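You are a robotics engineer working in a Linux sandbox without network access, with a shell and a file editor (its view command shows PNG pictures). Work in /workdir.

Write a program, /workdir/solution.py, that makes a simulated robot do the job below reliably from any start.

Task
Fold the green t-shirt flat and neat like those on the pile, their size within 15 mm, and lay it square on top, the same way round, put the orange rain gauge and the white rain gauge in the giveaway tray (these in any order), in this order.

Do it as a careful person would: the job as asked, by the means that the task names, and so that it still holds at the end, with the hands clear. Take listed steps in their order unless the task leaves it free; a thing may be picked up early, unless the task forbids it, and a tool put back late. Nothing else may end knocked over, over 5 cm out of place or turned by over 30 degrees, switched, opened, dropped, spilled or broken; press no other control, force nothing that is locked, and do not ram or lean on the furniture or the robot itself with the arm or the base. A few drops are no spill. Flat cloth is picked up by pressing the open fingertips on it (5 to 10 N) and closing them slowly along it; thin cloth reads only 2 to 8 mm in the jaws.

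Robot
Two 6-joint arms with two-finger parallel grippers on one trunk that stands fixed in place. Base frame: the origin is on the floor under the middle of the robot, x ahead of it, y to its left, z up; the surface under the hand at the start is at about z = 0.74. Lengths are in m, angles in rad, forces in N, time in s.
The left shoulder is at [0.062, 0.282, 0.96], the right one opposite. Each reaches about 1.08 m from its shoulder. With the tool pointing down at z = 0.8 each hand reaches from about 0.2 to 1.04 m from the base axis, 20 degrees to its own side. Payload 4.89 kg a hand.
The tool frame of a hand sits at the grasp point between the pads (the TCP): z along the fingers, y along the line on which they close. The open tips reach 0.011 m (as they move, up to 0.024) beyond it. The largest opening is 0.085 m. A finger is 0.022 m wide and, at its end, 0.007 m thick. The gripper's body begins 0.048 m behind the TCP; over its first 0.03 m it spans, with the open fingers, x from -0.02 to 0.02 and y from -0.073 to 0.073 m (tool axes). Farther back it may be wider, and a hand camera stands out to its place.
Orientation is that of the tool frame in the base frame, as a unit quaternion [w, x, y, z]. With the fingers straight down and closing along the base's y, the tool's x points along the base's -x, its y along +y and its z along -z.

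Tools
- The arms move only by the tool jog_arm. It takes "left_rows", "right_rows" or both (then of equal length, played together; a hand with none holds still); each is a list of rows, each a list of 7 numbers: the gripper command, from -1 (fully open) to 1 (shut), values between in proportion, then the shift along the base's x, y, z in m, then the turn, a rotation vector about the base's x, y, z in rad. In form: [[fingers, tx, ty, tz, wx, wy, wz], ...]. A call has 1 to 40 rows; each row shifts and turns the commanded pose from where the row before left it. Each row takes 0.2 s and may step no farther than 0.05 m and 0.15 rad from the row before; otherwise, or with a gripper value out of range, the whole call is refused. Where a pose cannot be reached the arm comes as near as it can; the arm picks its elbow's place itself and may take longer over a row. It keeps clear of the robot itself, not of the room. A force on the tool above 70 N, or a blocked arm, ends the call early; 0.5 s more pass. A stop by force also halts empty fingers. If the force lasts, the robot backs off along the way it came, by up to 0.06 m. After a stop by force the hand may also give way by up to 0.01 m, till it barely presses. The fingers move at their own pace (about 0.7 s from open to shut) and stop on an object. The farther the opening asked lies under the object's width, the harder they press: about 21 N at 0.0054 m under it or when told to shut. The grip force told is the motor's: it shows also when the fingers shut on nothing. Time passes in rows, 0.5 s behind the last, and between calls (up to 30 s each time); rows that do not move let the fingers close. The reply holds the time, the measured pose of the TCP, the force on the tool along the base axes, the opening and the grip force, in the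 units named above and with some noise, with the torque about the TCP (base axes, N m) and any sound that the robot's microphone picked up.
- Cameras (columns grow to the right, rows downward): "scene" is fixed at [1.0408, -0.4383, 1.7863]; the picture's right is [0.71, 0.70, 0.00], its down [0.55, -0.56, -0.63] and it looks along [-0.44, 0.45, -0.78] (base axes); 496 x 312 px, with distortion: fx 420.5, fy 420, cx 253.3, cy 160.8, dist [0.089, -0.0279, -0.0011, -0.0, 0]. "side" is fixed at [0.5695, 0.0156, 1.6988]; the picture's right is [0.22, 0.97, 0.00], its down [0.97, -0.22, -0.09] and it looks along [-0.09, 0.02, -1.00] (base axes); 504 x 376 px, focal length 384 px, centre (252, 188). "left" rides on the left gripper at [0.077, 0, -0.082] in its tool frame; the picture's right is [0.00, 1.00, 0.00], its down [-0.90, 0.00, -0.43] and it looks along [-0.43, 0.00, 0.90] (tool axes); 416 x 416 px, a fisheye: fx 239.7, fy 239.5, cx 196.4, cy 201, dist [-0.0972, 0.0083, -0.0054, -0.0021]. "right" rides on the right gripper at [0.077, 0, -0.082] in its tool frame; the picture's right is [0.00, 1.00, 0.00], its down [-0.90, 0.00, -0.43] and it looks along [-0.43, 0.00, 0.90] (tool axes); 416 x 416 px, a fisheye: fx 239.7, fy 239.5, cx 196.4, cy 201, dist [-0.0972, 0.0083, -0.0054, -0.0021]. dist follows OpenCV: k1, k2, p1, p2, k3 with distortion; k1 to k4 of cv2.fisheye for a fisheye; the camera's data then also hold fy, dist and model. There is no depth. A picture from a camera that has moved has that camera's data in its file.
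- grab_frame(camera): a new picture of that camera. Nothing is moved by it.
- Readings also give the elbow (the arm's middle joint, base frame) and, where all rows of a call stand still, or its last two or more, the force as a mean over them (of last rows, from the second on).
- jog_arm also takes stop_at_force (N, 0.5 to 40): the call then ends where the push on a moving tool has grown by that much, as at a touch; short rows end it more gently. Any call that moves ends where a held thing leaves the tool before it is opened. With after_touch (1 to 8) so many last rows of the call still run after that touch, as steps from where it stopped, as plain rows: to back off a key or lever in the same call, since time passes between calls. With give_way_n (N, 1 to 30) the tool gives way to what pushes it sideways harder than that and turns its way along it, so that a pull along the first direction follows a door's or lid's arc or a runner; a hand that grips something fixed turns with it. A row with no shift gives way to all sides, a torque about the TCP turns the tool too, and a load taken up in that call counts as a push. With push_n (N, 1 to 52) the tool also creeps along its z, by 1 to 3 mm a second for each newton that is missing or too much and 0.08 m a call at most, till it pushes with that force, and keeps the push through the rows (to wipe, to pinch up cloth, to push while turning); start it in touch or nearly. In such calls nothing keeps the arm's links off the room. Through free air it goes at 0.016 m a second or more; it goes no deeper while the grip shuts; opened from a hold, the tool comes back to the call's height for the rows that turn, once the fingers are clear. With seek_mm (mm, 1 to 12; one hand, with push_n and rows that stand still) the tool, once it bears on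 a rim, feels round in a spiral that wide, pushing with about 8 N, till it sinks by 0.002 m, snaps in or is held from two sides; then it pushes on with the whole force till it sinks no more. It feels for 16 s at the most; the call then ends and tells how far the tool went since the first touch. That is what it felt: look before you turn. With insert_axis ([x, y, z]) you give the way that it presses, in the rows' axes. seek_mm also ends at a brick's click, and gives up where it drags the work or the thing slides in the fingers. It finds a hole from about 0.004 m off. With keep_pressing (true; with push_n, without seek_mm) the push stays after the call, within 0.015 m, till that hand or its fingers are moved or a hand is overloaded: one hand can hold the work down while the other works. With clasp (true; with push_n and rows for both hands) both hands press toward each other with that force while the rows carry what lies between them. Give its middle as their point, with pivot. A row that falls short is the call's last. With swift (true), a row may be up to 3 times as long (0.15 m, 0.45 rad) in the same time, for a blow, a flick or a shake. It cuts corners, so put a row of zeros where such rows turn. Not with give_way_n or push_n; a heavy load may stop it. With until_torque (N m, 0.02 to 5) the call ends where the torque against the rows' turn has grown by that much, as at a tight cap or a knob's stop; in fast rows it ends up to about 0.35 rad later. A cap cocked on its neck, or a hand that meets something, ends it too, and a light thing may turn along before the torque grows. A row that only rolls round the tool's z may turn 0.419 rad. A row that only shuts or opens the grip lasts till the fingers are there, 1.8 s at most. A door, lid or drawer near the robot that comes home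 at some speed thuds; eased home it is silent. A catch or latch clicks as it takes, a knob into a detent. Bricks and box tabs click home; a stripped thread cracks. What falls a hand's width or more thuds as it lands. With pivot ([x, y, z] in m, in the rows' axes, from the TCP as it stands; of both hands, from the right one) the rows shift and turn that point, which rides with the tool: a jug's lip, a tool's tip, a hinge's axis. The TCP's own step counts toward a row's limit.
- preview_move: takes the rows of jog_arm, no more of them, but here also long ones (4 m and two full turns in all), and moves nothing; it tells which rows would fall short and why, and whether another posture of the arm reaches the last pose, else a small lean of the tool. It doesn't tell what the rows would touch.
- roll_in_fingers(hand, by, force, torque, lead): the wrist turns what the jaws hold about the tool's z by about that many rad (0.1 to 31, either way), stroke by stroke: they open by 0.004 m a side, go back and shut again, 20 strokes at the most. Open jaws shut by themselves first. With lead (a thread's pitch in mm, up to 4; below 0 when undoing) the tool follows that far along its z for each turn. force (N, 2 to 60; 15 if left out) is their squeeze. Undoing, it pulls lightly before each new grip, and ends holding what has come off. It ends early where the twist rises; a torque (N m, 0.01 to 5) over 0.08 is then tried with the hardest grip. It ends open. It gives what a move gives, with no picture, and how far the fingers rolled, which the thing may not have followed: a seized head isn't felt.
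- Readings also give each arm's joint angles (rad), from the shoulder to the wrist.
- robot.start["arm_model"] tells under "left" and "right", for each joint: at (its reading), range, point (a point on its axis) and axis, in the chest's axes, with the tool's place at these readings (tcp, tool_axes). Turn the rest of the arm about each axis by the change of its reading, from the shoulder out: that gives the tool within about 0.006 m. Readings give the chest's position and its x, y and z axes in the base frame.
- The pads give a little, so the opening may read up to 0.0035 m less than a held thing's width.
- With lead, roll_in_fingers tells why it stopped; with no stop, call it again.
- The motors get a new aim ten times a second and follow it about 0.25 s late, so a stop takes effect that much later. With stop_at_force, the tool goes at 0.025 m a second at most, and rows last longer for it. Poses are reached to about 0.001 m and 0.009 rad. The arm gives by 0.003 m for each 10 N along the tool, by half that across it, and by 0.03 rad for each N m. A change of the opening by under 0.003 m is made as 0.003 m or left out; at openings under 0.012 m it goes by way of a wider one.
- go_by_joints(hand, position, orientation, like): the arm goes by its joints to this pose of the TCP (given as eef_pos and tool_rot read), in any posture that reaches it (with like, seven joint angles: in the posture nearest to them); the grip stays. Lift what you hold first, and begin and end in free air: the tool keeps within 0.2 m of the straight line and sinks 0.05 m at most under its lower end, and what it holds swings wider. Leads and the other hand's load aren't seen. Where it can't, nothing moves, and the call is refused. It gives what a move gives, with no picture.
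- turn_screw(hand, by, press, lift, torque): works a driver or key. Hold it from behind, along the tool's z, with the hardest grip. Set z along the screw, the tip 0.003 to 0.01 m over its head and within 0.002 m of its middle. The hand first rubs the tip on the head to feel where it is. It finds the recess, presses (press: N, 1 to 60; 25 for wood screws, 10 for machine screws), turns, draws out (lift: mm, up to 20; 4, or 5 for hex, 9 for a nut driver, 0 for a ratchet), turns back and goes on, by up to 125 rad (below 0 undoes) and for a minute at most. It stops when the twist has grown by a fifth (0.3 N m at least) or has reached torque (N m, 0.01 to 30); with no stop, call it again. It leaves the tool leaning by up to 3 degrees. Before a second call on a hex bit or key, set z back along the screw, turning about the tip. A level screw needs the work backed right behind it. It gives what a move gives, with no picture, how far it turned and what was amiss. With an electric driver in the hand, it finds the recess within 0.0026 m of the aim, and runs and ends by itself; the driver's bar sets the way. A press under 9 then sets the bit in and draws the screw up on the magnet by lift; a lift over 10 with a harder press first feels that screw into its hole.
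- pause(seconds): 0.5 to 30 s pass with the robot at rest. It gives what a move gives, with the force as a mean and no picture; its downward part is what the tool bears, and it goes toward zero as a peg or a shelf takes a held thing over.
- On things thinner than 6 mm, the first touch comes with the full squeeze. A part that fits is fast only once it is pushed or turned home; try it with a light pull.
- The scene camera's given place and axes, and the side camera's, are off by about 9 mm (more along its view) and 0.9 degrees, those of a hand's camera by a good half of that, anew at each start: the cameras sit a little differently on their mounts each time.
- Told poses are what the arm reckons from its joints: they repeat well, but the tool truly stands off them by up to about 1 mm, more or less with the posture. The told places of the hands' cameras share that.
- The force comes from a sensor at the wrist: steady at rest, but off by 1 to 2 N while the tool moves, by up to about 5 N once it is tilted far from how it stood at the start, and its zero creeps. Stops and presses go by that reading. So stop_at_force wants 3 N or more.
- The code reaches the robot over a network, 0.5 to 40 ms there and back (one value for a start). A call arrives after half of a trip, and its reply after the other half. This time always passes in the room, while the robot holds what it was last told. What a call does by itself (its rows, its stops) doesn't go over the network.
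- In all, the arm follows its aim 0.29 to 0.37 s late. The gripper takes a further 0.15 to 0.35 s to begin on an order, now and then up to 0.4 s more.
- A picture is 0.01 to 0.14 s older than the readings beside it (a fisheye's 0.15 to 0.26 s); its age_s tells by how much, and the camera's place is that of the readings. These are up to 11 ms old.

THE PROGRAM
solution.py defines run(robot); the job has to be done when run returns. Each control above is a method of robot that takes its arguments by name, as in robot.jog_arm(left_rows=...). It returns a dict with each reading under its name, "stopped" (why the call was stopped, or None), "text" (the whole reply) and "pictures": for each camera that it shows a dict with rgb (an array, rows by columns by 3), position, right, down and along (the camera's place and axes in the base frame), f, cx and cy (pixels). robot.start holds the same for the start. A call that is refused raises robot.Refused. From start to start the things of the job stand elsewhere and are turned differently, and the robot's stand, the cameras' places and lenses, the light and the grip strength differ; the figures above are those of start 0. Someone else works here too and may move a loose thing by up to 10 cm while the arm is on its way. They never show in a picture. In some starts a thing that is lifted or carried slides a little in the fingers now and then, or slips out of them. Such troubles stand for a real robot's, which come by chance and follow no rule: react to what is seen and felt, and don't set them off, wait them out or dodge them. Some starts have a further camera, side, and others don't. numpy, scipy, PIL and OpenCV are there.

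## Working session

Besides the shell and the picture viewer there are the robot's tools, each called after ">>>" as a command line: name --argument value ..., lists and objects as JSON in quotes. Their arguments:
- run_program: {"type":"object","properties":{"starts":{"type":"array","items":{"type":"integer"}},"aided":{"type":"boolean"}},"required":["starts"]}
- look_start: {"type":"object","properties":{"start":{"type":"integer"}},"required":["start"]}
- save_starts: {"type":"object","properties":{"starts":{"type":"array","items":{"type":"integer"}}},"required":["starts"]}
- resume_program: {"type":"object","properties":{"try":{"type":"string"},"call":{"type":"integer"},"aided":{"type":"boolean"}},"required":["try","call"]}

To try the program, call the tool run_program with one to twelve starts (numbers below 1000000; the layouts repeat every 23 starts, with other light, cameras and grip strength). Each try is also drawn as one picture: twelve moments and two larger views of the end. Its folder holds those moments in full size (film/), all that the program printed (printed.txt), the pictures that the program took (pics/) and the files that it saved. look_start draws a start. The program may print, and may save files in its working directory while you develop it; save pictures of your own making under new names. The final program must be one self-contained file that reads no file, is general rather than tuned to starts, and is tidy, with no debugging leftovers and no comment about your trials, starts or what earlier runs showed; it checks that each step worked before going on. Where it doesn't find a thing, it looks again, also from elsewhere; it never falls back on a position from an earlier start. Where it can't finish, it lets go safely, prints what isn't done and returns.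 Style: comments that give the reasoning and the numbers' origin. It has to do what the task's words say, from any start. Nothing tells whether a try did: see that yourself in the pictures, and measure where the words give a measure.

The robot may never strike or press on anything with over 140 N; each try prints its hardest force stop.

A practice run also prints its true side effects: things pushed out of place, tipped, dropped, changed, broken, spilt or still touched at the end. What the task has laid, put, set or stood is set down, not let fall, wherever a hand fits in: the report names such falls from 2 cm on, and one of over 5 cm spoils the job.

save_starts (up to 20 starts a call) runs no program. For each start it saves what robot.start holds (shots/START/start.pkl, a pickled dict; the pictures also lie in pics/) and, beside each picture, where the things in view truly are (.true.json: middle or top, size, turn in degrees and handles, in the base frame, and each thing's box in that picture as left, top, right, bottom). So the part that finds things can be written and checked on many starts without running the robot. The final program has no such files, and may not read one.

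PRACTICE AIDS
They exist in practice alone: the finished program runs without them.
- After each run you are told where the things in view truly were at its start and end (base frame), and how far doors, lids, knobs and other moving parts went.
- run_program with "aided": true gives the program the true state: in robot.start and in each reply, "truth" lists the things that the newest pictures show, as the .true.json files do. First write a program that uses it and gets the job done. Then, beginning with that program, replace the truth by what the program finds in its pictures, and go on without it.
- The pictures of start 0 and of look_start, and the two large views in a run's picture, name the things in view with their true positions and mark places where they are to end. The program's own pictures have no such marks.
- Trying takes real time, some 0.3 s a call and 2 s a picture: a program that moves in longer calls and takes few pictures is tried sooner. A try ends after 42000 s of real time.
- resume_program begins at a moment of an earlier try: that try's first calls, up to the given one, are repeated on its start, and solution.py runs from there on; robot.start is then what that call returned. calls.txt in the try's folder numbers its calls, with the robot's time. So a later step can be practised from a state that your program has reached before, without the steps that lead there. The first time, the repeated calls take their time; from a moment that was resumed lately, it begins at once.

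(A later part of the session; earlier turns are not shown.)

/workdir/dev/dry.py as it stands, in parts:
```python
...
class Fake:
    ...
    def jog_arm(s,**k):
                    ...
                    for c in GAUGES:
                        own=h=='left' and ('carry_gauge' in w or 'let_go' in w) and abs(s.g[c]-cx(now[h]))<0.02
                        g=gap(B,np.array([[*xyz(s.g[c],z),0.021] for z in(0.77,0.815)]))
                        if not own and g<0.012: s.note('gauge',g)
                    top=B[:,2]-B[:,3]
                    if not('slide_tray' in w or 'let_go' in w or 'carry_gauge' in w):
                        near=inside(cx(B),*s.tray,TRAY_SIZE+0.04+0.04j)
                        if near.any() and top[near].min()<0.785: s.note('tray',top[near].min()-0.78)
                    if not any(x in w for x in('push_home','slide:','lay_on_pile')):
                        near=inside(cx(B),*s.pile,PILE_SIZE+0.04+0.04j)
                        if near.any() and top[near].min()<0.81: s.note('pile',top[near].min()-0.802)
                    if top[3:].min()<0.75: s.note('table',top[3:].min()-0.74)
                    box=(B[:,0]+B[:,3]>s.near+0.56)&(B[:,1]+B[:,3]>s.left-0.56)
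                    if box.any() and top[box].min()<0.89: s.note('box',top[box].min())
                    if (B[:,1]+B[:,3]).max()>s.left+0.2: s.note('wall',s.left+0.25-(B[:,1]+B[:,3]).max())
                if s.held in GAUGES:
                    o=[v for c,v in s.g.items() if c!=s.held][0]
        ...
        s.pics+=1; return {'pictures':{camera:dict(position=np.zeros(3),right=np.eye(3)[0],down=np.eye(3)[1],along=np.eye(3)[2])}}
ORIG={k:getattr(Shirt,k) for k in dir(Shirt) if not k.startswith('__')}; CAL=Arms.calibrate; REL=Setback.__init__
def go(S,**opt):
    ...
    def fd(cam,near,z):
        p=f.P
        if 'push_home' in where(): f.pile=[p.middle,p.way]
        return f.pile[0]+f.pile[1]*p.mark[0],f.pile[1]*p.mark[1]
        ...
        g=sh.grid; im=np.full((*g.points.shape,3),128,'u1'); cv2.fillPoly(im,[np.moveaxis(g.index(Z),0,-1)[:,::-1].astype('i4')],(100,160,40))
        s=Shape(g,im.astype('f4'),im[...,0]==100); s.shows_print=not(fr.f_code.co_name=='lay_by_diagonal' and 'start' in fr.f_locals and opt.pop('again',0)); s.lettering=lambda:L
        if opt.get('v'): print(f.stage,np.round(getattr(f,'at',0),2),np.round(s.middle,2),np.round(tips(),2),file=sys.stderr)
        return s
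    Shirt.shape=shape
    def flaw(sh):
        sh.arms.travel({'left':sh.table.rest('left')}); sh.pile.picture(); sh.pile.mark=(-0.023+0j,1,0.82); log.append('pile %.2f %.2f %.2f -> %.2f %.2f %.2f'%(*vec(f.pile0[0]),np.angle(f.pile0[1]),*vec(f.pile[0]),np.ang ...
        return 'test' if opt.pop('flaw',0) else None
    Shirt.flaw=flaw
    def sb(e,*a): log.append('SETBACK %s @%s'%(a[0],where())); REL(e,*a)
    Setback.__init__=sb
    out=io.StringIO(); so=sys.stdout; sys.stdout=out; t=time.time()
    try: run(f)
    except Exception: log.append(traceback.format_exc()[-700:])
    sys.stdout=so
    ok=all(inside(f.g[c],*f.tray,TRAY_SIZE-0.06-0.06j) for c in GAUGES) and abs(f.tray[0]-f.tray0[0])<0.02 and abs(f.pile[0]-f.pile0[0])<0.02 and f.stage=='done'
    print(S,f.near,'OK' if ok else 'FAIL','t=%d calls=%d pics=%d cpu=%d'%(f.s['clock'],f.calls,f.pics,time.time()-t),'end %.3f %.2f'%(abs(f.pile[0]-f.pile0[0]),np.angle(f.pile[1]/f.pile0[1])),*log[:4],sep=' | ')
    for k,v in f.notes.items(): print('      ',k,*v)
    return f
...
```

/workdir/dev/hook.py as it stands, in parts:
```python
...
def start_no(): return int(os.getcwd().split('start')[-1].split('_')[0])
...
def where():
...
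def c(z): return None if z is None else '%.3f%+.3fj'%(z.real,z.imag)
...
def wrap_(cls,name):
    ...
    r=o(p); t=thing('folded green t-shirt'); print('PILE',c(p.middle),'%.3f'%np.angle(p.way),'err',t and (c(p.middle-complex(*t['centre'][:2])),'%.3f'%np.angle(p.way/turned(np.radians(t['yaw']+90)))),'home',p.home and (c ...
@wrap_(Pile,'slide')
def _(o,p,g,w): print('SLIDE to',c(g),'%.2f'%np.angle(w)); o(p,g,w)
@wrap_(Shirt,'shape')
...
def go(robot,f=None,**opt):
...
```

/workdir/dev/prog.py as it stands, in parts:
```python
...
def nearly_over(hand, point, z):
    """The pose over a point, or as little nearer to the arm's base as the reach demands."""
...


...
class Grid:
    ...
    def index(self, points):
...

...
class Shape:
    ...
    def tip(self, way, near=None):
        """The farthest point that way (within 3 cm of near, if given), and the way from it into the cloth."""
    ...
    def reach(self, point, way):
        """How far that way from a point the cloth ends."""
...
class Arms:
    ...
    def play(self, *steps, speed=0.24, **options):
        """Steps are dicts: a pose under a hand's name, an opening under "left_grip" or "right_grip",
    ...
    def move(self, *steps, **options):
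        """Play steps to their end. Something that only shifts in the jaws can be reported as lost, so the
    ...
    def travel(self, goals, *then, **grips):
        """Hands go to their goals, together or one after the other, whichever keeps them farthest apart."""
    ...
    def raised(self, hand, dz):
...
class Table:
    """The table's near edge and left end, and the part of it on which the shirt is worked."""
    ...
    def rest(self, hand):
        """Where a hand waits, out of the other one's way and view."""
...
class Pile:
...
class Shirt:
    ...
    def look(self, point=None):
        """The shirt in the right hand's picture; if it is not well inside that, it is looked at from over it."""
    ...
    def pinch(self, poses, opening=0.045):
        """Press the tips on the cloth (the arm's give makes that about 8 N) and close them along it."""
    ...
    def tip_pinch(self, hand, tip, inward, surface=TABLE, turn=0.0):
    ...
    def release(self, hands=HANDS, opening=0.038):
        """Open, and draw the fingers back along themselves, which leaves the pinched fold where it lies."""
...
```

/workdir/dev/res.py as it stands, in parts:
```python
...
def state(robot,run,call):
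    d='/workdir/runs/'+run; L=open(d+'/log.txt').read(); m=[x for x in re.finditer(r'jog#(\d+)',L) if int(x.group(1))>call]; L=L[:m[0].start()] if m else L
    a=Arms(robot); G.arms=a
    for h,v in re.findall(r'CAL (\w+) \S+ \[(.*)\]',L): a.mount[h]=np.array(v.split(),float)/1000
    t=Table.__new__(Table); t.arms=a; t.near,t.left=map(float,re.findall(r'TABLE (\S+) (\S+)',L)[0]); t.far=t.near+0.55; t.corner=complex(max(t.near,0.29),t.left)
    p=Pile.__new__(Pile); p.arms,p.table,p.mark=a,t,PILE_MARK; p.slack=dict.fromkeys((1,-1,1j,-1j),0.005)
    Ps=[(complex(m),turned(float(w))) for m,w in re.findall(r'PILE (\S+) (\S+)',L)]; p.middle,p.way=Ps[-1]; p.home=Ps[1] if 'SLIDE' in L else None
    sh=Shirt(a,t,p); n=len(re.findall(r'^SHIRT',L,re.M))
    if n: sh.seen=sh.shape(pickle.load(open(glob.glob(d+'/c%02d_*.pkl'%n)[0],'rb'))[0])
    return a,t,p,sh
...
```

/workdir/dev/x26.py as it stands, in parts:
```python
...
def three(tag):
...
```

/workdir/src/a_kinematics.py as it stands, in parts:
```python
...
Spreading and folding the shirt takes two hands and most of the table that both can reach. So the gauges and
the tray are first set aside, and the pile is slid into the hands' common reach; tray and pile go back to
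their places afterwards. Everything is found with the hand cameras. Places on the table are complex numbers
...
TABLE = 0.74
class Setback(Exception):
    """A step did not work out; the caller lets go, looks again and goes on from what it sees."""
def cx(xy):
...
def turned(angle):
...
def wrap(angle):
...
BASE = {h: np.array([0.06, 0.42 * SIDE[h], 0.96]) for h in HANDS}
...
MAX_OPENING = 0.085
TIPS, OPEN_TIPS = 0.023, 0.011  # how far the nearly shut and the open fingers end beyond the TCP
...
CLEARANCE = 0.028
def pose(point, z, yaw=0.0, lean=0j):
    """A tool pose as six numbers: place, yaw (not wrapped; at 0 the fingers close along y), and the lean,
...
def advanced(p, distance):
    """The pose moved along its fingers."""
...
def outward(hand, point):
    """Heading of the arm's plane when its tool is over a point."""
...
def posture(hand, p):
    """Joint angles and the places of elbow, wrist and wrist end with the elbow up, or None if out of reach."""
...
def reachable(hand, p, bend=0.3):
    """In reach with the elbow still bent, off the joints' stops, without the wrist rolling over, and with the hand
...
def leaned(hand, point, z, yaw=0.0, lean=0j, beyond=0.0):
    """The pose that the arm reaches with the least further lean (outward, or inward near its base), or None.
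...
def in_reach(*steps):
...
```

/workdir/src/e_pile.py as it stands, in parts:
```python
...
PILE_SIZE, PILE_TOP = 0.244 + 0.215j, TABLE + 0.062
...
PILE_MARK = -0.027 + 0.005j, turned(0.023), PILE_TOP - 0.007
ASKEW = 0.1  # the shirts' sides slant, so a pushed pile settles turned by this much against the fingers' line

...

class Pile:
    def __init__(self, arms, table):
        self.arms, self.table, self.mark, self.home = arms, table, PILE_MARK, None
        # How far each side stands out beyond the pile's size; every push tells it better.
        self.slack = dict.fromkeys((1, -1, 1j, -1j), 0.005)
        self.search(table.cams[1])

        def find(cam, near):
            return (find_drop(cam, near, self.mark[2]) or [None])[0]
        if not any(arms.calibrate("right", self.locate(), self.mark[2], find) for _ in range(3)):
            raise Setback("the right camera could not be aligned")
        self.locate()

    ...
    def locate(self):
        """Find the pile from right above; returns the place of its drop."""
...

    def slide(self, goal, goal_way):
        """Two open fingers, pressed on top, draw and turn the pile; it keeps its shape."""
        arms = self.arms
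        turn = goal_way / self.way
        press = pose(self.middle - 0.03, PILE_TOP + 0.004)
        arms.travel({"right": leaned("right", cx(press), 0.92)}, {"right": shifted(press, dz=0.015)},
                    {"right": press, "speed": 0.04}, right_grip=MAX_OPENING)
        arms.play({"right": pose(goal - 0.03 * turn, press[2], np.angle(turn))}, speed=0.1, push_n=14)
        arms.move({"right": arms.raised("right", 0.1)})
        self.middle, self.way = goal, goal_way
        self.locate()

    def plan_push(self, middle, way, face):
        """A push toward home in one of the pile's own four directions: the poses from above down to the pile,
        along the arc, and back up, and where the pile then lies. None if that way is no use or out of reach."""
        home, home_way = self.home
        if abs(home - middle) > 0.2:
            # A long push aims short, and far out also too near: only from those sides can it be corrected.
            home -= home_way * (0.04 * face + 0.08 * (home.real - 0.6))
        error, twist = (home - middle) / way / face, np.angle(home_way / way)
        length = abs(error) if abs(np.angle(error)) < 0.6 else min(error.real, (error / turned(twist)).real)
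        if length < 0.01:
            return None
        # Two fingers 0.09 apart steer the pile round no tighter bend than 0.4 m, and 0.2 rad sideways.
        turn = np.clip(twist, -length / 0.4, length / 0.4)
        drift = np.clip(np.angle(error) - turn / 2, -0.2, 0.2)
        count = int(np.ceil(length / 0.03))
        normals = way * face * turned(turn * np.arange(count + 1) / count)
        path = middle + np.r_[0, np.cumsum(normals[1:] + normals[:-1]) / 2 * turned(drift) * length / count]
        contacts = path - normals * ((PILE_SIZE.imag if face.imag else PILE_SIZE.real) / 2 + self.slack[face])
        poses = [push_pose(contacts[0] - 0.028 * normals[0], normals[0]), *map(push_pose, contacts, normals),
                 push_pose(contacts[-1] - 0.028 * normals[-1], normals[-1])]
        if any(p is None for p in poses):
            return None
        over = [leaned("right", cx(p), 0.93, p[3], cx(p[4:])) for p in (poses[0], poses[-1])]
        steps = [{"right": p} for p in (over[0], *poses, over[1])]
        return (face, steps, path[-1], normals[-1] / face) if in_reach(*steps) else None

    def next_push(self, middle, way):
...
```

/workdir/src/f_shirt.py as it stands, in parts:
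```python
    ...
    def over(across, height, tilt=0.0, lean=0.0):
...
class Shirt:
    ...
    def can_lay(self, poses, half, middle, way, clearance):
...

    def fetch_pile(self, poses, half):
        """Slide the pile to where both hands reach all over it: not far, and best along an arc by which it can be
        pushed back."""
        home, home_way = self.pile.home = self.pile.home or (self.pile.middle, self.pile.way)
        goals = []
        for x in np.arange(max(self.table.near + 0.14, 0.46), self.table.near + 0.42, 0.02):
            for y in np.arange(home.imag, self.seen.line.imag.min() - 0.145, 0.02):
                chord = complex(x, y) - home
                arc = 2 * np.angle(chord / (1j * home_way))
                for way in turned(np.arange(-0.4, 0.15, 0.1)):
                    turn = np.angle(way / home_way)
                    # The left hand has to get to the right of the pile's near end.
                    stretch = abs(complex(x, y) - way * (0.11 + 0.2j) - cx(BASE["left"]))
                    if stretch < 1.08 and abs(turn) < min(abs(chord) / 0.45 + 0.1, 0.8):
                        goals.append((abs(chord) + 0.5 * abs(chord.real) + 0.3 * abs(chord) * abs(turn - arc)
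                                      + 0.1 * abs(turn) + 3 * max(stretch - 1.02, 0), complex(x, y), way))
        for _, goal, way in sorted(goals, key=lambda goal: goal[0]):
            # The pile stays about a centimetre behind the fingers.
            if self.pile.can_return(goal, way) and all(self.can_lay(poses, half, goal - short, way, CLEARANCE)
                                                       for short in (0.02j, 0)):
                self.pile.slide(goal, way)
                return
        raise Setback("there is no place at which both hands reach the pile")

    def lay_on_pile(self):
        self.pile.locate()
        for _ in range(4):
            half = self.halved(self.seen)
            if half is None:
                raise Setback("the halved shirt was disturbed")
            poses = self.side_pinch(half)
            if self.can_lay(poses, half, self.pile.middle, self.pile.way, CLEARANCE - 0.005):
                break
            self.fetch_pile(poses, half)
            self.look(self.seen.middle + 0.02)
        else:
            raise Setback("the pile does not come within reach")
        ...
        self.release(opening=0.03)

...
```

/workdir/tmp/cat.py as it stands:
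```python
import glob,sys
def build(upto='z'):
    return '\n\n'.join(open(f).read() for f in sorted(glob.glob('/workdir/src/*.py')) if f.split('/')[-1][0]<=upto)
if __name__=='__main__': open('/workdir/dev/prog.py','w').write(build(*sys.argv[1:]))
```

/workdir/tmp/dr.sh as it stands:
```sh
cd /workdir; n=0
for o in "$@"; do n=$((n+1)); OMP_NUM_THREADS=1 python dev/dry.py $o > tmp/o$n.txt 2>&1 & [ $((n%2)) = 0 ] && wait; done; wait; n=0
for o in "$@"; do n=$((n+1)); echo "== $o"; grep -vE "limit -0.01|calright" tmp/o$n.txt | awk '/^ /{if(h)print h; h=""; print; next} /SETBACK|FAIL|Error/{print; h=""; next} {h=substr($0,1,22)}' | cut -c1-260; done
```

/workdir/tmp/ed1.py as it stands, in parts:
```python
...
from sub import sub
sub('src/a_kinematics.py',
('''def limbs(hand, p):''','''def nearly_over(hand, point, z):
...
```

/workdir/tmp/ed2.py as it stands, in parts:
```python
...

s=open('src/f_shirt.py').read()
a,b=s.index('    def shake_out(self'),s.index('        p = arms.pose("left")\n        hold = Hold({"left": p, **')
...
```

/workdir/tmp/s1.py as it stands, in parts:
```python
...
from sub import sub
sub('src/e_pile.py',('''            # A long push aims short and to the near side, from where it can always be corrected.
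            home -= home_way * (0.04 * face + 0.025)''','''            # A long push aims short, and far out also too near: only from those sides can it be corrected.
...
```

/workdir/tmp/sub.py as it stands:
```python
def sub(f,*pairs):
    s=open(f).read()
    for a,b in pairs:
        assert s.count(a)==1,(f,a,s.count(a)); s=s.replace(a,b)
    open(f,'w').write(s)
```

```bash
cd /workdir && python - <<'E'
import re,sys; sys.path.insert(0,'tmp')
from sub import sub
s=open('src/e_pile.py').read()
a=s.index('ASKEW = 0.1'); b=s.index('class Pile:')
s=s[:a]+'''# The shirts taper toward their folded end: the slant of the side that is pushed, by the push's way in the pile's axes.
SLANTS = {1: 0.0, -1: 0.0, 1j: -0.05, -1j: 0.08}


def push_pose(point, way, opening):
    """Fingertips against the pile's lowest shirt, so that the others ride on it; None if out of reach. The fingers
    lean, which keeps the hand off the upper shirts. Shut ones may lean along the side too, and so reach farther."""
    yaw = outward("right", point) + wrap(np.angle(way) - outward("right", point))
    out = 1j * np.sign(((point - cx(BASE["right"])) / way).imag)
    poses = (advanced(pose(point, TABLE + 0.009, yaw, lean * way), -(OPEN_TIPS if opening else TIPS))
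             for lean in ((0.5, 0.4, 0.3) if opening else 0.3 + out * np.arange(0, 0.75, 0.1)))
    return next((p for p in poses if reachable("right", p, 0.2)), None)


def plan_push(start, goal, face):
    """A push from one (middle, way) of the pile toward another, in one of the pile's own four directions: the steps
    from above down to the pile, along an arc and back up, and where the pile then lies. None if it is no use."""
    middle, way = start
    error, twist = (goal[0] - middle) / way / face, np.angle(goal[1] / way)
    length = abs(error) if abs(np.angle(error) - twist / 2) < 0.6 else min(error.real, (error / turned(twist)).real)
    if length < 0.01:
        return None
    # Two fingers 0.09 apart steer the pile round a bend of 0.3 m, and 0.4 rad sideways.
    turn = np.clip(twist, -length / 0.3, length / 0.3)
    drift = np.clip(np.angle(error) - turn / 2, -0.4, 0.4)
    count = int(np.ceil(length / 0.03))
    normals = way * face * turned(turn * np.arange(count + 1) / count)
    path = middle + np.r_[0, np.cumsum(normals[1:] + normals[:-1]) / 2 * turned(drift) * length / count]
    # The push passes the pile's middle at the bend's curvature times its squared radius of friction (0.1 m).
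    depth = (PILE_SIZE.imag if face.imag else PILE_SIZE.real) / 2 + 0.004
    contacts = path - normals * (depth + 1j * np.clip(0.01 * turn / length + depth * np.tan(drift), -0.04, 0.04))
    # One point of contact does not steer, so shut fingers push only a little way between two looks.
    for opening, most in ((MAX_OPENING, count), (0, min(count, 3))):
        def off(k, distance=0.0):
            return push_pose(contacts[k] - distance * normals[k], normals[k] * turned(SLANTS[face]), opening)
        for last in range(most, 0, -1) if off(0, 0.028) is not None else ():
            poses = [off(0, 0.028), *map(off, range(last + 1)), off(last, 0.028)]
            if all(p is not None for p in poses):
                steps = [{"right": p} for p in (advanced(poses[0], -0.17), *poses, advanced(poses[-1], -0.17))]
                if all(posture("right", step["right"]) for step in steps):
                    return steps, opening, (path[last], normals[last] / face)
    return None


def next_push(start, goal):
    error = (goal[0] - start[0]) / start[1]
    faces = sorted(SLANTS, key=lambda face: -(error / face).real) if abs(error) > 0.016 else []
    return next(filter(None, (plan_push(start, goal, face) for face in faces)), None)


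def can_push(start, goal):
    for _ in range(4):
        start = (next_push(start, goal) or [start])[-1]
    return abs(goal[0] - start[0]) < 0.017 and abs(np.angle(goal[1] / start[1])) < 0.1


'''+s[b:]
a=s.index('    def slide(self')
s=s[:a]+'''    def push_to(self, goal):
        """Push and look till the pile lies there. Its home is where it is first pushed from."""
        self.locate()
        self.home = self.home or (self.middle, self.way)
        for _ in range(7):
            push = next_push((self.middle, self.way), goal)
            if push is None:
                break
            steps, opening, end = push
            self.arms.travel(*steps[:2], right_grip=opening)
            self.arms.play({**steps[2], "speed": 0.08}, *steps[3:-2], speed=0.15)
            self.arms.move(*steps[-2:])
            self.middle, self.way = end
            self.locate()

    def push_home(self):
        if self.home:
            self.push_to(self.home)
            if abs(self.home[0] - self.middle) > 0.04 or abs(np.angle(self.home[1] / self.way)) > 0.45:
                raise Setback("the pile is not back in its place")
'''
s=s.replace('''        # How far each side stands out beyond the pile's size; every push tells it better.
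        self.slack = dict.fromkeys((1, -1, 1j, -1j), 0.005)
''','')
s=s.replace('''                steps = [{"right": p} for p in (advanced(poses[0], -0.17), *poses, advanced(poses[-1], -0.17))]
                if all(posture("right", step["right"]) for step in steps):
''','''                over = [leaned("right", cx(p), 0.93, p[3], cx(p[4:])) for p in (poses[0], poses[-1])]
                steps = [{"right": p} for p in (over[0], *poses, over[1])]
                if in_reach(*steps):
''')
open('src/e_pile.py','w').write(s)
s=open('src/f_shirt.py').read()
a=s.index('    def fetch_pile'); b=s.index('    def lay_on_pile')
s=s[:a]+'''    def fetch_pile(self, poses, half):
        """Push the pile to where both hands reach all over it: not far, and best along a plain arc."""
        pile, near, goals = self.pile, self.table.near, []
        start = pile.middle, pile.way
        for x, y, way in product(np.arange(max(near + 0.14, 0.46), near + 0.42, 0.02),
                                 np.arange(self.seen.line.imag.min() - 0.15, pile.middle.imag - 0.05, -0.02),
                                 turned(np.arange(-0.4, 0.15, 0.1))):
            chord, turn = complex(x, y) - pile.middle, np.angle(way / pile.way)
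            drift = np.angle(chord / (1j * pile.way)) - turn / 2
            # The left hand has to get to the right of the pile's near end.
            stretch = abs(complex(x, y) - way * (0.11 + 0.2j) - cx(BASE["left"]))
            if stretch < 1.08 and abs(turn) < min(abs(chord) / 0.35 + 0.05, 0.8):
                goals.append((abs(chord) * (1 + abs(drift)) + 0.1 * abs(turn) + 3 * max(stretch - 1.02, 0), complex(x, y), way))
        for _, *goal in sorted(goals, key=lambda goal: goal[0]):
            # The pile may end a good centimetre short of its goal.
            if (all(self.can_lay(poses, half, goal[0] - short, goal[1], CLEARANCE) for short in (0.02j, 0))
                    and can_push(start, goal) and can_push(goal, pile.home or start)):
                pile.push_to(goal)
                return
        raise Setback("there is no place at which both hands reach the pile")

'''+s[b:]
open('src/f_shirt.py','w').write(s)
sub('src/a_kinematics.py',("the pile is slid into","the pile is pushed into"))
sub('dev/dry.py',("if 'push_home' in where(): f.pile","if 'push_to' in where(): f.pile"),("('push_home','slide:','lay_on_pile')","('push_to','lay_on_pile')"),
 ("    Shirt.flaw=flaw\n","""    Shirt.flaw=flaw
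    def np_(a,b):
        r=NP(a,b)
        if r and sys._getframe(1).f_code.co_name=='push_to': f.pushes.append('%s%.2f/%.1f'%('W' if r[1] else 'n',abs(r[2][0]-a[0]),max(abs(cx(q['right'][4:])) for q in r[0][1:-1])))
        return r
    P.next_push=np_; f.pushes=[]
"""),("CAL=Arms.calibrate;","CAL=Arms.calibrate; NP=P.next_push;"),("*log[:4],sep","' '.join(f.pushes),*log[:4],sep"))
sub('dev/hook.py',("""@wrap_(Pile,'slide')
def _(o,p,g,w): print('SLIDE to',c(g),'%.2f'%np.angle(w)); o(p,g,w)""","""@wrap_(Pile,'push_to')
def _(o,p,g): print('SLIDE to',c(g[0]),'%.2f'%np.angle(g[1])); o(p,g)"""))
sub('dev/res.py',("; p.slack=dict.fromkeys((1,-1,1j,-1j),0.005)",""))
E
python tmp/cat.py; bash tmp/dr.sh "" ; cut -c1-170 tmp/o1.txt | grep -v '^ '
```

```text
== 
10 | 0.2 | OK | t=208 
       gap 0.022 halve:1389>fold_half:1360>release:1190
19 | 0.65 | FAIL | t=306 calls=178 pics=69 cpu=62 | end 0.000 0.00 |  | SETBACK there is no place at which both hands reach the pile @lay_on_pile:1446>fetch_pile:1435 | SETBACK there is no place at which both hands reach the pile @lay_on_pile:1446>fetch_pile:1
       tray-heap -1.0 restore_tray:942>slide_tray:915
20 | 0.6 | OK | t=215 
       gap 0.021 halve:1389>fold_half:1360>release:1190
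0 | 0.4 | OK | t=207 calls=126 pics=63 cpu=1 | end 0.003 0.00 | W0.20/0.5 W0.20/0.5 | pile 0.65 -0.53 0.40 -> 0.64 -0.33 -0.20
1 | 0.3 | OK | t=204 calls=125 pics=62 cpu=3 | end 0.000 -0.00 | W0.27/0.5 W0.27/0.5 | pile 0.51 -0.61 -0.07 -> 0.52 -0.34 -0.10
2 | 0.55 | OK | t=219 calls=130 pics=64 cpu=2 | end 0.000 -0.00 | W0.46/0.5 n0.09/0.4 W0.37/0.5 | pile 0.86 -0.69 -0.47 -> 0.88 -0.23 -0.40
3 | 0.4 | OK | t=211 calls=126 pics=63 cpu=1 | end 0.008 0.00 | W0.33/0.5 W0.32/0.5 | pile 0.64 -0.70 0.45 -> 0.62 -0.37 -0.30
4 | 0.4 | OK | t=207 calls=126 pics=63 cpu=1 | end 0.000 -0.00 | W0.36/0.5 W0.36/0.5 | pile 0.69 -0.65 -0.33 -> 0.78 -0.30 -0.40
5 | 0.6 | OK | t=221 calls=134 pics=65 cpu=2 | end 0.001 -0.00 | n0.08/0.4 W0.25/0.5 n0.08/0.4 W0.25/0.5 | pile 0.93 -0.56 -0.05 -> 0.88 -0.23 -0.40
6 | 0.25 | OK | t=206 calls=125 pics=62 cpu=4 | end 0.000 0.00 | W0.22/0.5 W0.22/0.5 | pile 0.48 -0.56 -0.12 -> 0.52 -0.34 -0.10
7 | 0.3 | OK | t=206 calls=124 pics=61 cpu=1 | end 0.000 0.00 | W0.23/0.5 W0.23/0.5 | pile 0.60 -0.58 -0.35 -> 0.66 -0.36 -0.40
8 | 0.2 | OK | t=206 calls=126 pics=63 cpu=7 | end 0.002 -0.00 | W0.40/0.5 W0.39/0.5 | pile 0.47 -0.72 0.40 -> 0.46 -0.32 0.10
9 | 0.35 | OK | t=209 calls=125 pics=62 cpu=2 | end 0.005 0.00 | W0.26/0.5 W0.26/0.5 | pile 0.57 -0.65 0.28 -> 0.59 -0.39 -0.40
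10 | 0.2 | OK | t=208 calls=124 pics=61 cpu=2 | end 0.000 0.00 | W0.09/0.5 W0.09/0.5 | pile 0.47 -0.32 0.37 -> 0.46 -0.23 0.10
11 | 0.4 | OK | t=205 calls=125 pics=62 cpu=2 | end 0.001 0.00 | W0.22/0.5 W0.22/0.5 | pile 0.68 -0.50 0.37 -> 0.64 -0.28 -0.00
12 | 0.45 | OK | t=210 calls=126 pics=63 cpu=2 | end 0.003 -0.00 | W0.44/0.5 W0.44/0.5 | pile 0.63 -0.78 0.00 -> 0.71 -0.35 -0.40
13 | 0.4 | OK | t=203 calls=124 pics=61 cpu=1 | end 0.000 0.00 | W0.16/0.5 W0.16/0.5 | pile 0.65 -0.49 -0.26 -> 0.70 -0.34 -0.40
14 | 0.25 | OK | t=207 calls=125 pics=62 cpu=5 | end 0.001 -0.00 | W0.32/0.5 W0.31/0.5 | pile 0.50 -0.65 0.38 -> 0.46 -0.33 0.10
15 | 0.4 | OK | t=209 calls=125 pics=62 cpu=2 | end 0.002 -0.00 | W0.19/0.5 W0.19/0.5 | pile 0.68 -0.47 0.49 -> 0.64 -0.29 -0.00
16 | 0.25 | OK | t=204 calls=123 pics=60 cpu=2 | end 0.000 -0.00 | W0.13/0.5 W0.13/0.5 | pile 0.54 -0.50 -0.38 -> 0.60 -0.38 -0.40
17 | 0.25 | OK | t=208 calls=126 pics=63 cpu=2 | end 0.000 0.00 | W0.47/0.5 W0.47/0.5 | pile 0.57 -0.77 -0.19 -> 0.66 -0.31 -0.20
18 | 0.25 | OK | t=203 calls=122 pics=59 cpu=5 | end 0.000 0.00 | W0.23/0.5 W0.23/0.5 | pile 0.44 -0.55 0.14 -> 0.46 -0.32 0.10
19 | 0.65 | FAIL | t=306 calls=178 pics=69 cpu=62 | end 0.000 0.00 |  | SETBACK there is no place at which both hands reach the pile @lay_on_pile:1446>fetch_pile:1435 | S
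20 | 0.6 | OK | t=215 calls=130 pics=64 cpu=2 | end 0.000 0.00 | W0.16/0.5 n0.08/0.5 n0.08/0.3 | pile 0.93 -0.37 -0.12 -> 0.91 -0.21 -0.40
21 | 0.35 | OK | t=207 calls=125 pics=62 cpu=2 | end 0.002 0.00 | W0.31/0.5 W0.31/0.5 | pile 0.54 -0.67 0.14 -> 0.55 -0.36 -0.20
22 | 0.55 | OK | t=212 calls=126 pics=63 cpu=2 | end 0.000 -0.00 | W0.45/0.5 W0.45/0.5 | pile 0.80 -0.72 -0.33 -> 0.83 -0.27 -0.40
```

```bash
cd /workdir && cat > tmp/p4.py <<'E'
import sys; sys.path.insert(0,'/workdir/dev')
from prog import *
mid,w=0.928-0.69j,turned(0.327); n=1j*w
for off in (0,0.02,0.04,0.06,0.08):
  for back in (0.028,0.018):
    pt=mid-n*(0.1115+back)-off*w; yaw=outward('right',pt)+wrap(np.angle(n)-outward('right',pt)); r=[]
    for lean in (0.3,0.2,0.1):
        r.append(next((round(c,2) for c in np.arange(0,1.3,0.05) if reachable('right',advanced(pose(pt,TABLE+0.009,yaw,(lean-1j*c)*n),-TIPS),0.2)),None))
    print(off,back,*r)
E
python tmp/p4.py
```

```text
0 0.028 0.85 0.7 0.55
0 0.018 0.8 0.65 0.5
0.02 0.028 0.75 0.6 0.5
0.02 0.018 0.7 0.55 0.45
0.04 0.028 0.65 0.5 0.4
0.04 0.018 0.6 0.45 0.35
0.06 0.028 0.55 0.45 0.3
0.06 0.018 0.5 0.4 0.25
0.08 0.028 0.5 0.35 0.25
0.08 0.018 0.45 0.3 0.2
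```

```bash
cd /workdir && python - <<'E'
import re,sys; sys.path.insert(0,'tmp')
from sub import sub
s=open('src/e_pile.py').read()
a=s.index('def push_pose'); b=s.index('def plan_push')
s=s[:a]+'''def push_pose(point, way, face, opening, nearer):
    """Fingertips against the pile's lowest shirt, so that the others ride on it; None if out of reach. The fingers lean
    to keep the hand off the upper shirts, and more on the way back, with the new one on top. Shut fingers may lean
    along the side too, and so reach farther."""
    way = way * turned(SLANTS[face])
    yaw = outward("right", point) + wrap(np.angle(way) - outward("right", point))
    out, least = 1j * np.sign(((point - cx(BASE["right"])) / way).imag), 0.2 if face == 1j else 0.3
    leans = np.linspace(0.5, least, 4) if opening else least + out * np.arange(0, 0.85, 0.05)
    poses = (advanced(pose(point - nearer * out * way, TABLE + 0.009, yaw, lean * way), -(OPEN_TIPS if opening else TIPS))
             for lean in leans)
    return next((p for p in poses if reachable("right", p, 0.2)), None)


'''+s[b:]
open('src/e_pile.py','w').write(s)
sub('src/e_pile.py',("""    for opening, most in ((MAX_OPENING, count), (0, min(count, 3))):
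        def off(k, distance=0.0):
            return push_pose(contacts[k] - distance * normals[k], normals[k] * turned(SLANTS[face]), opening)
""","""    for opening, nearer, most in ((MAX_OPENING, 0, count), (MAX_OPENING, 0.025, count), (0, 0, min(count, 3))):
        def off(k, distance=0.0):
            return push_pose(contacts[k] - distance * normals[k], normals[k], face, opening, nearer)
"""))
sub('src/f_shirt.py',("""                goals.append((abs(chord) * (1 + abs(drift)) + 0.1 * abs(turn) + 3 * max(stretch - 1.02, 0), complex(x, y), way))
""","""                strain = 3 * max(stretch - 1.02, 0) + 2 * max(x - 0.83, 0)
                goals.append((abs(chord) * (1 + abs(drift)) + 0.1 * abs(turn) + strain, complex(x, y), way))
"""))
E
python tmp/cat.py; bash tmp/dr.sh "" "skew=0.2 dn=0.006"; cut -c1-170 tmp/o1.txt tmp/o2.txt | grep -E '^(2|5|19|20|22) '
```

```text
== 
10 | 0.2 | OK | t=208 
       gap 0.022 halve:1392>fold_half:1363>release:1193
20 | 0.6 | OK | t=208 
       gap 0.021 halve:1392>fold_half:1363>release:1193
== skew=0.2 dn=0.006
10 | 0.2 | OK | t=207 
       gap 0.022 halve:1392>fold_half:1363>release:1193
2 | 0.55 | OK | t=212 calls=126 pics=63 cpu=5 | end 0.001 -0.00 | W0.48/0.5 W0.48/0.5 | pile 0.86 -0.69 -0.47 -> 0.83 -0.21 -0.20
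5 | 0.6 | OK | t=214 calls=130 pics=64 cpu=2 | end 0.000 0.00 | n0.09/0.3 W0.30/0.5 W0.39/0.5 | pile 0.93 -0.56 -0.05 -> 0.82 -0.19 -0.10
19 | 0.65 | OK | t=224 calls=134 pics=65 cpu=2 | end 0.006 0.00 | n0.09/0.7 n0.09/0.3 W0.32/0.5 W0.48/0.5 | pile 0.93 -0.69 0.33 -> 0.83 -0.21 -0.20
20 | 0.6 | OK | t=208 calls=126 pics=63 cpu=6 | end 0.000 0.00 | W0.24/0.5 W0.24/0.5 | pile 0.93 -0.37 -0.12 -> 0.85 -0.15 -0.00
22 | 0.55 | OK | t=212 calls=126 pics=63 cpu=2 | end 0.000 -0.00 | W0.45/0.5 W0.45/0.5 | pile 0.80 -0.72 -0.33 -> 0.83 -0.27 -0.40
2 | 0.55 | OK | t=212 calls=126 pics=63 cpu=6 | end 0.001 -0.00 | W0.46/0.5 W0.46/0.5 | pile 0.86 -0.69 -0.47 -> 0.83 -0.23 -0.20
5 | 0.6 | OK | t=214 calls=130 pics=64 cpu=2 | end 0.000 0.00 | n0.09/0.3 W0.30/0.5 W0.39/0.5 | pile 0.93 -0.56 -0.05 -> 0.83 -0.19 -0.10
19 | 0.65 | OK | t=228 calls=134 pics=65 cpu=2 | end 0.004 0.00 | n0.09/0.7 n0.08/0.3 W0.34/0.5 W0.50/0.5 | pile 0.93 -0.69 0.33 -> 0.82 -0.19 -0.10
20 | 0.6 | OK | t=223 calls=134 pics=65 cpu=5 | end 0.011 0.00 | W0.15/0.5 n0.01/0.8 n0.08/0.4 W0.06/0.5 | pile 0.93 -0.37 -0.12 -> 0.90 -0.23 -0.40
22 | 0.55 | OK | t=211 calls=126 pics=63 cpu=2 | end 0.000 -0.00 | W0.43/0.5 W0.43/0.5 | pile 0.80 -0.72 -0.33 -> 0.80 -0.29 -0.40
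```

```bash
cd /workdir && cat > dev/x27.py <<'E'
from x26 import *
GOAL={19:(0.83-0.21j,-0.2),5:(0.82-0.19j,-0.1),20:(0.85-0.15j,0.0),8:(0.46-0.32j,0.1),2:(0.83-0.21j,-0.2),14:(0.46-0.33j,0.1)}
NP=prog.next_push
def np_(a,b):
    r=NP(a,b); three('')
    if r: print('PLAN','W' if r[1] else 'n',c(r[2][0]),'%.3f'%np.angle(r[2][1]))
    return r
prog.next_push=np_
def f(robot):
    a=Arms(robot); t=Table(a); p=Pile(a,t); sh=Shirt(a,t,p); heap=sh.look(p.middle+0.35j); g=GOAL[start_no()%23]
    a.travel({'right':t.rest('right')})
    sh.pinch(sh.tip_pinch('left',*heap.tip(1j-0.5)))
    a.move({'left':a.raised('left',0.1)},{'left':nearly_over('left',complex(t.near+0.2,0.1),1.35)},{'left':nearly_over('left',complex(t.near+0.2,0.3),1.35)},{'left':leaned('left',complex(t.near+0.2,0.3),0.9)},speed=0.5,swift=True); sh.release(['left']); a.travel({'left':t.rest('left')})
    p.push_to((g[0],turned(g[1]))); p.push_home()
E
cat > solution.py <<'E'
import sys; sys.path.insert(0,'/workdir/dev')
import hook,x27
def run(robot): hook.go(robot,x27.f)
E
```

```text
(no output)
```

>>> run_program --starts '[88,74,66,77,71]' --aided true

```text
start 88: the program ran to its end; ended at 83 s after 62 calls; force stops 0; side effects: none; picture: runs/027_start88/film.png
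truly, at the start (base frame, m): green t-shirt middle [0.951, -0.34, 0.766], its own corners (two of the hem, then the upper outer ends) [[0.909, -0.382, 0.746], [0.916, -0.329, 0.742], [0.973, -0.367, 0.741], [0.894, -0.205, 0.747]], the middle of its top edge [0.974, -0.289, 0.742], 20% lying open; orange rain gauge middle [0.792, 0.138, 0.788], turned -138.0 degrees; giveaway tray top [0.813, -0.059, 0.744], turned 168.0 degrees; white rain gauge middle [0.901, 0.107, 0.788], turned -134.0 degrees; giveaway tray middle [0.813, -0.059, 0.76], turned 168.0 degrees
truly, at the end (base frame, m): green t-shirt middle [0.857, 0.314, 0.768], its own corners (two of the hem, then the upper outer ends) [[0.891, 0.365, 0.746], [0.788, 0.24, 0.742], [0.882, 0.329, 0.741], [0.781, 0.292, 0.779]], the middle of its top edge [0.847, 0.346, 0.806], 20% lying open; orange rain gauge middle [0.792, 0.138, 0.788], turned -138.0 degrees; giveaway tray top [0.804, -0.541, 0.744], turned -155.0 degrees; white rain gauge middle [0.901, 0.107, 0.788], turned -134.0 degrees; folded green t-shirt middle [0.924, -0.682, 0.792], turned -70.0 degrees; folded green t-shirt middle [0.932, -0.68, 0.771], turned -69.0 degrees; folded green t-shirt middle [0.929, -0.682, 0.75], turned -69.0 degrees; giveaway tray middle [0.804, -0.541, 0.76], turned -155.0 degrees

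start 74: the program ran to its end; ended at 76 s after 61 calls; force stops 0; side effects: none; picture: runs/027_start74/film.png
truly, at the start (base frame, m): green t-shirt middle [0.924, -0.192, 0.766], its own corners (two of the hem, then the upper outer ends) [[0.865, -0.201, 0.746], [0.901, -0.162, 0.742], [0.925, -0.227, 0.741], [0.957, -0.05, 0.747]], the middle of its top edge [0.972, -0.164, 0.742], 20% lying open; orange rain gauge middle [0.752, 0.37, 0.788], turned -165.0 degrees; giveaway tray top [0.766, 0.077, 0.744], turned -77.0 degrees; white rain gauge middle [0.922, 0.323, 0.788], turned -155.0 degrees; giveaway tray middle [0.766, 0.077, 0.76], turned -77.0 degrees
truly, at the end (base frame, m): green t-shirt middle [0.812, 0.296, 0.769], its own corners (two of the hem, then the upper outer ends) [[0.826, 0.357, 0.756], [0.751, 0.252, 0.742], [0.851, 0.321, 0.741], [0.707, 0.193, 0.752]], the middle of its top edge [0.791, 0.333, 0.81], 21% lying open; orange rain gauge middle [0.752, 0.37, 0.788], turned -165.0 degrees; giveaway tray top [0.766, 0.077, 0.744], turned -77.0 degrees; white rain gauge middle [0.922, 0.323, 0.788], turned -155.0 degrees; folded green t-shirt middle [0.931, -0.559, 0.792], turned -93.0 degrees; folded green t-shirt middle [0.936, -0.556, 0.771], turned -92.0 degrees; folded green t-shirt middle [0.934, -0.554, 0.75], turned -92.0 degrees; giveaway tray middle [0.766, 0.077, 0.76], turned -77.0 degrees

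start 66: the program ran to its end; ended at 62 s after 53 calls; force stops 0; side effects: none; picture: runs/027_start66/film.png
truly, at the start (base frame, m): green t-shirt middle [0.891, 0.088, 0.766], its own corners (two of the hem, then the upper outer ends) [[0.841, 0.055, 0.746], [0.858, 0.106, 0.742], [0.907, 0.057, 0.741], [0.863, 0.231, 0.747]], the middle of its top edge [0.923, 0.133, 0.742], 20% lying open; orange rain gauge middle [0.773, 0.302, 0.788], turned 61.0 degrees; giveaway tray top [0.725, 0.464, 0.744], turned -90.0 degrees; white rain gauge middle [0.917, 0.445, 0.788], turned 84.0 degrees; giveaway tray middle [0.725, 0.464, 0.76], turned -90.0 degrees
truly, at the end (base frame, m): green t-shirt middle [0.845, 0.307, 0.773], its own corners (two of the hem, then the upper outer ends) [[0.828, 0.367, 0.747], [0.775, 0.147, 0.746], [0.82, 0.304, 0.741], [0.771, 0.305, 0.84]], the middle of its top edge [0.799, 0.349, 0.788], 21% lying open; orange rain gauge middle [0.773, 0.302, 0.788], turned 61.0 degrees; giveaway tray top [0.725, 0.464, 0.744], turned -90.0 degrees; white rain gauge middle [0.917, 0.445, 0.788], turned 84.0 degrees; folded green t-shirt middle [0.918, -0.363, 0.792], turned -99.0 degrees; folded green t-shirt middle [0.922, -0.365, 0.771], turned -98.0 degrees; folded green t-shirt middle [0.917, -0.363, 0.75], turned -98.0 degrees; giveaway tray middle [0.725, 0.464, 0.76], turned -90.0 degrees

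start 77: the program ran to its end; ended at 83 s after 59 calls; force stops 0; side effects: none; picture: runs/027_start77/film.png
truly, at the start (base frame, m): green t-shirt middle [0.48, -0.209, 0.766], its own corners (two of the hem, then the upper outer ends) [[0.425, -0.232, 0.746], [0.451, -0.185, 0.742], [0.489, -0.242, 0.741], [0.479, -0.063, 0.747]], the middle of its top edge [0.52, -0.171, 0.742], 20% lying open; orange rain gauge middle [0.666, -0.015, 0.788], turned -6.0 degrees; giveaway tray top [0.501, 0.221, 0.744], turned 179.0 degrees; white rain gauge middle [0.566, -0.039, 0.788], turned 158.0 degrees; brochure box middle [0.845, 0.27, 0.785], turned -86.0 degrees; giveaway tray middle [0.501, 0.221, 0.76], turned 179.0 degrees; sticker box middle [0.845, 0.05, 0.765], turned -97.0 degrees
truly, at the end (base frame, m): green t-shirt middle [0.427, 0.299, 0.79], its own corners (two of the hem, then the upper outer ends) [[0.443, 0.321, 0.745], [0.377, 0.258, 0.741], [0.465, 0.281, 0.751], [0.379, 0.317, 0.821]], the middle of its top edge [0.41, 0.384, 0.789], 18% lying open; orange rain gauge middle [0.666, -0.015, 0.788], turned -6.0 degrees; giveaway tray top [0.501, 0.221, 0.744], turned 179.0 degrees; white rain gauge middle [0.566, -0.039, 0.788], turned 158.0 degrees; folded green t-shirt middle [0.465, -0.722, 0.792], turned -66.0 degrees; folded green t-shirt middle [0.469, -0.716, 0.771], turned -65.0 degrees; folded green t-shirt middle [0.471, -0.717, 0.75], turned -67.0 degrees; giveaway tray middle [0.501, 0.221, 0.76], turned 179.0 degrees

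start 71: the program ran to its end; ended at 88 s after 61 calls; force stops 0; side effects: show pile was pushed out of place; picture: runs/027_start71/film.png
truly, at the start (base frame, m): green t-shirt middle [0.826, -0.377, 0.766], its own corners (two of the hem, then the upper outer ends) [[0.784, -0.419, 0.746], [0.791, -0.365, 0.742], [0.848, -0.404, 0.741], [0.771, -0.242, 0.747]], the middle of its top edge [0.849, -0.326, 0.742], 20% lying open; orange rain gauge middle [0.942, 0.064, 0.788], turned -45.0 degrees; giveaway tray top [0.768, 0.021, 0.744], turned -89.0 degrees; white rain gauge middle [0.899, -0.088, 0.788], turned -13.0 degrees; giveaway tray middle [0.768, 0.021, 0.76], turned -89.0 degrees
truly, at the end (base frame, m): green t-shirt middle [0.767, 0.334, 0.77], its own corners (two of the hem, then the upper outer ends) [[0.806, 0.386, 0.76], [0.769, 0.382, 0.741], [0.829, 0.393, 0.741], [0.711, 0.311, 0.784]], the middle of its top edge [0.687, 0.31, 0.756], 20% lying open; orange rain gauge middle [0.942, 0.064, 0.788], turned -45.0 degrees; giveaway tray top [0.887, -0.214, 0.744], turned -97.0 degrees; white rain gauge middle [0.927, -0.044, 0.788], turned 32.0 degrees; folded green t-shirt middle [0.997, -0.44, 0.792], turned -144.0 degrees; folded green t-shirt middle [1.003, -0.441, 0.771], turned -143.0 degrees; folded green t-shirt middle [0.968, -0.437, 0.75], turned -144.0 degrees; giveaway tray middle [0.887, -0.214, 0.76], turned -97.0 degrees
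```

```bash
cd /workdir; for s in 88 74 66 77 71; do echo == $s; grep -E "^PLAN|CRASH|Error|SETBACK|THREE|SLIDE|push_to.*STOP" runs/027_start$s/log.txt | cut -c1-150; done
```

```text
== 88
SLIDE to 0.830-0.210j -0.20
THREE  0.926-0.691j 0.332 [('0.006+0.006j', 1.0, 0.771), ('0.003+0.002j', -2.0, 0.75)]
PLAN n 0.893-0.611j 0.236
THREE  0.901-0.611j 0.175 [('0.008+0.010j', 1.0, 0.771), ('0.003+0.005j', -2.0, 0.75)]
PLAN n 0.873-0.527j 0.094
THREE  0.878-0.528j 0.087 [('0.009+0.007j', 0.0, 0.771), ('0.004+0.001j', -3.0, 0.75)]
PLAN W 0.830-0.211j -0.200
  jog#52 t=65.1 push_to L [0.75 0.42 1.04] 0.0384 R [ 0.815 -0.351  0.827] 0.0852 F 0 1 STOP stopped in row 3 (right hand): the held thing left the to
THREE  0.845-0.221j -0.227 [('0.006-0.004j', 0.0, 0.771), ('0.003-0.023j', 1.0, 0.75)]
SLIDE to 0.928-0.690j 0.33
THREE  0.845-0.221j -0.227 [('0.006-0.004j', 0.0, 0.771), ('0.003-0.023j', 1.0, 0.75)]
PLAN W 0.927-0.684j 0.329
THREE  0.924-0.682j 0.349 [('0.008-0.001j', 1.0, 0.771), ('0.005-0.002j', 1.0, 0.75)]
== 74
SLIDE to 0.820-0.190j -0.10
THREE  0.931-0.560j -0.052 [('0.005+0.003j', 1.0, 0.771), ('-0.001-0.005j', -2.0, 0.75)]
PLAN n 0.905-0.474j -0.064
THREE  0.908-0.471j -0.070 [('0.005+0.003j', 1.0, 0.771), ('0.000-0.004j', -2.0, 0.75)]
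PLAN W 0.820-0.190j -0.100
  jog#45 t=53.5 push_to L [0.75  0.419 1.04 ] 0.0384 R [ 0.843 -0.333  0.822] 0.0848 F 0 4 STOP stopped in row 3 (right hand): the held thing left the
THREE  0.848-0.202j -0.157 [('0.004-0.000j', 0.0, 0.771), ('0.009-0.025j', 1.0, 0.75)]
SLIDE to 0.932-0.559j -0.05
THREE  0.848-0.202j -0.157 [('0.004-0.000j', 0.0, 0.771), ('0.009-0.025j', 1.0, 0.75)]
PLAN W 0.932-0.559j -0.053
  jog#53 t=65.5 push_home>push_to L [0.75  0.419 1.04 ] 0.0384 R [ 0.9   -0.412  0.811] 0.0848 F 1 3 STOP stopped in row 3 (right hand): the held thin
THREE  0.916-0.558j -0.070 [('0.004+0.002j', 1.0, 0.771), ('0.002+0.004j', 1.0, 0.75)]
PLAN W 0.932-0.559j -0.053
THREE  0.931-0.559j -0.052 [('0.005+0.003j', 1.0, 0.771), ('0.003+0.005j', 1.0, 0.75)]
== 66
SLIDE to 0.850-0.150j 0.00
THREE  0.925-0.366j -0.157 [('0.004-0.000j', 2.0, 0.771), ('-0.001-0.009j', -1.0, 0.75)]
PLAN W 0.851-0.150j 0.000
  jog#42 t=48.0 push_to L [0.75  0.655 1.04 ] 0.0385 R [ 0.888 -0.291  0.816] 0.0851 F 1 1 STOP stopped in row 3 (right hand): the held thing left the
THREE  0.875-0.156j -0.105 [('0.004+0.001j', 1.0, 0.771), ('0.006-0.017j', -1.0, 0.75)]
SLIDE to 0.925-0.365j -0.13
THREE  0.875-0.156j -0.105 [('0.004+0.001j', 1.0, 0.771), ('0.006-0.017j', -1.0, 0.75)]
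PLAN W 0.925-0.364j -0.135
  jog#50 t=58.7 push_home>push_to L [0.75  0.655 1.039] 0.0385 R [ 0.882 -0.216  0.808] 0.0851 F 0 1 STOP stopped in row 3 (right hand): the held thin
THREE  0.918-0.363j -0.157 [('0.004-0.001j', 1.0, 0.771), ('-0.001-0.000j', 1.0, 0.75)]
== 77
SLIDE to 0.460-0.320j 0.10
THREE  0.466-0.720j 0.401 [('0.005+0.004j', 1.0, 0.771), ('0.001-0.000j', -2.0, 0.75)]
PLAN W 0.460-0.322j 0.100
THREE  0.459-0.335j -0.017 [('0.005+0.006j', 1.0, 0.771), ('0.000-0.022j', -3.0, 0.75)]
PLAN W 0.460-0.320j 0.030
THREE  0.459-0.306j 0.035 [('0.008+0.010j', 1.0, 0.771), ('0.000-0.018j', -2.0, 0.75)]
SLIDE to 0.466-0.720j 0.40
THREE  0.459-0.306j 0.035 [('0.008+0.010j', 1.0, 0.771), ('0.000-0.018j', -2.0, 0.75)]
PLAN W 0.466-0.718j 0.402
THREE  0.487-0.710j 0.419 [('0.005+0.004j', 1.0, 0.771), ('0.008+0.002j', -1.0, 0.75)]
PLAN W 0.466-0.720j 0.402
THREE  0.465-0.722j 0.419 [('0.006+0.004j', 1.0, 0.771), ('0.008+0.002j', -1.0, 0.75)]
== 71
SLIDE to 0.830-0.210j -0.20
THREE  0.861-0.694j -0.471 [('0.003+0.008j', 1.0, 0.771), ('-0.003+0.002j', -2.0, 0.75)]
PLAN W 0.833-0.211j -0.200
THREE  0.936-0.229j -0.925 [('0.004+0.005j', 1.0, 0.771), ('0.010-0.021j', 1.0, 0.75)]
PLAN n 0.862-0.198j -0.642
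THREE  0.860-0.181j -0.785 [('0.003+0.006j', 2.0, 0.771), ('0.008-0.021j', 2.0, 0.75)]
SLIDE to 0.863-0.693j -0.48
THREE  0.860-0.181j -0.785 [('0.003+0.006j', 2.0, 0.771), ('0.008-0.021j', 2.0, 0.75)]
PLAN W 0.983-0.383j -0.477
THREE  0.974-0.395j -0.855 [('0.003+0.005j', 1.0, 0.771), ('-0.021-0.020j', 0.0, 0.75)]
PLAN W 0.989-0.428j -0.734
THREE  0.997-0.440j -0.942 [('0.004+0.004j', 1.0, 0.771), ('-0.019-0.022j', 0.0, 0.75)]
SETBACK ('the pile is not back in its place',) push_home
CRASH Traceback (most recent call last):
```

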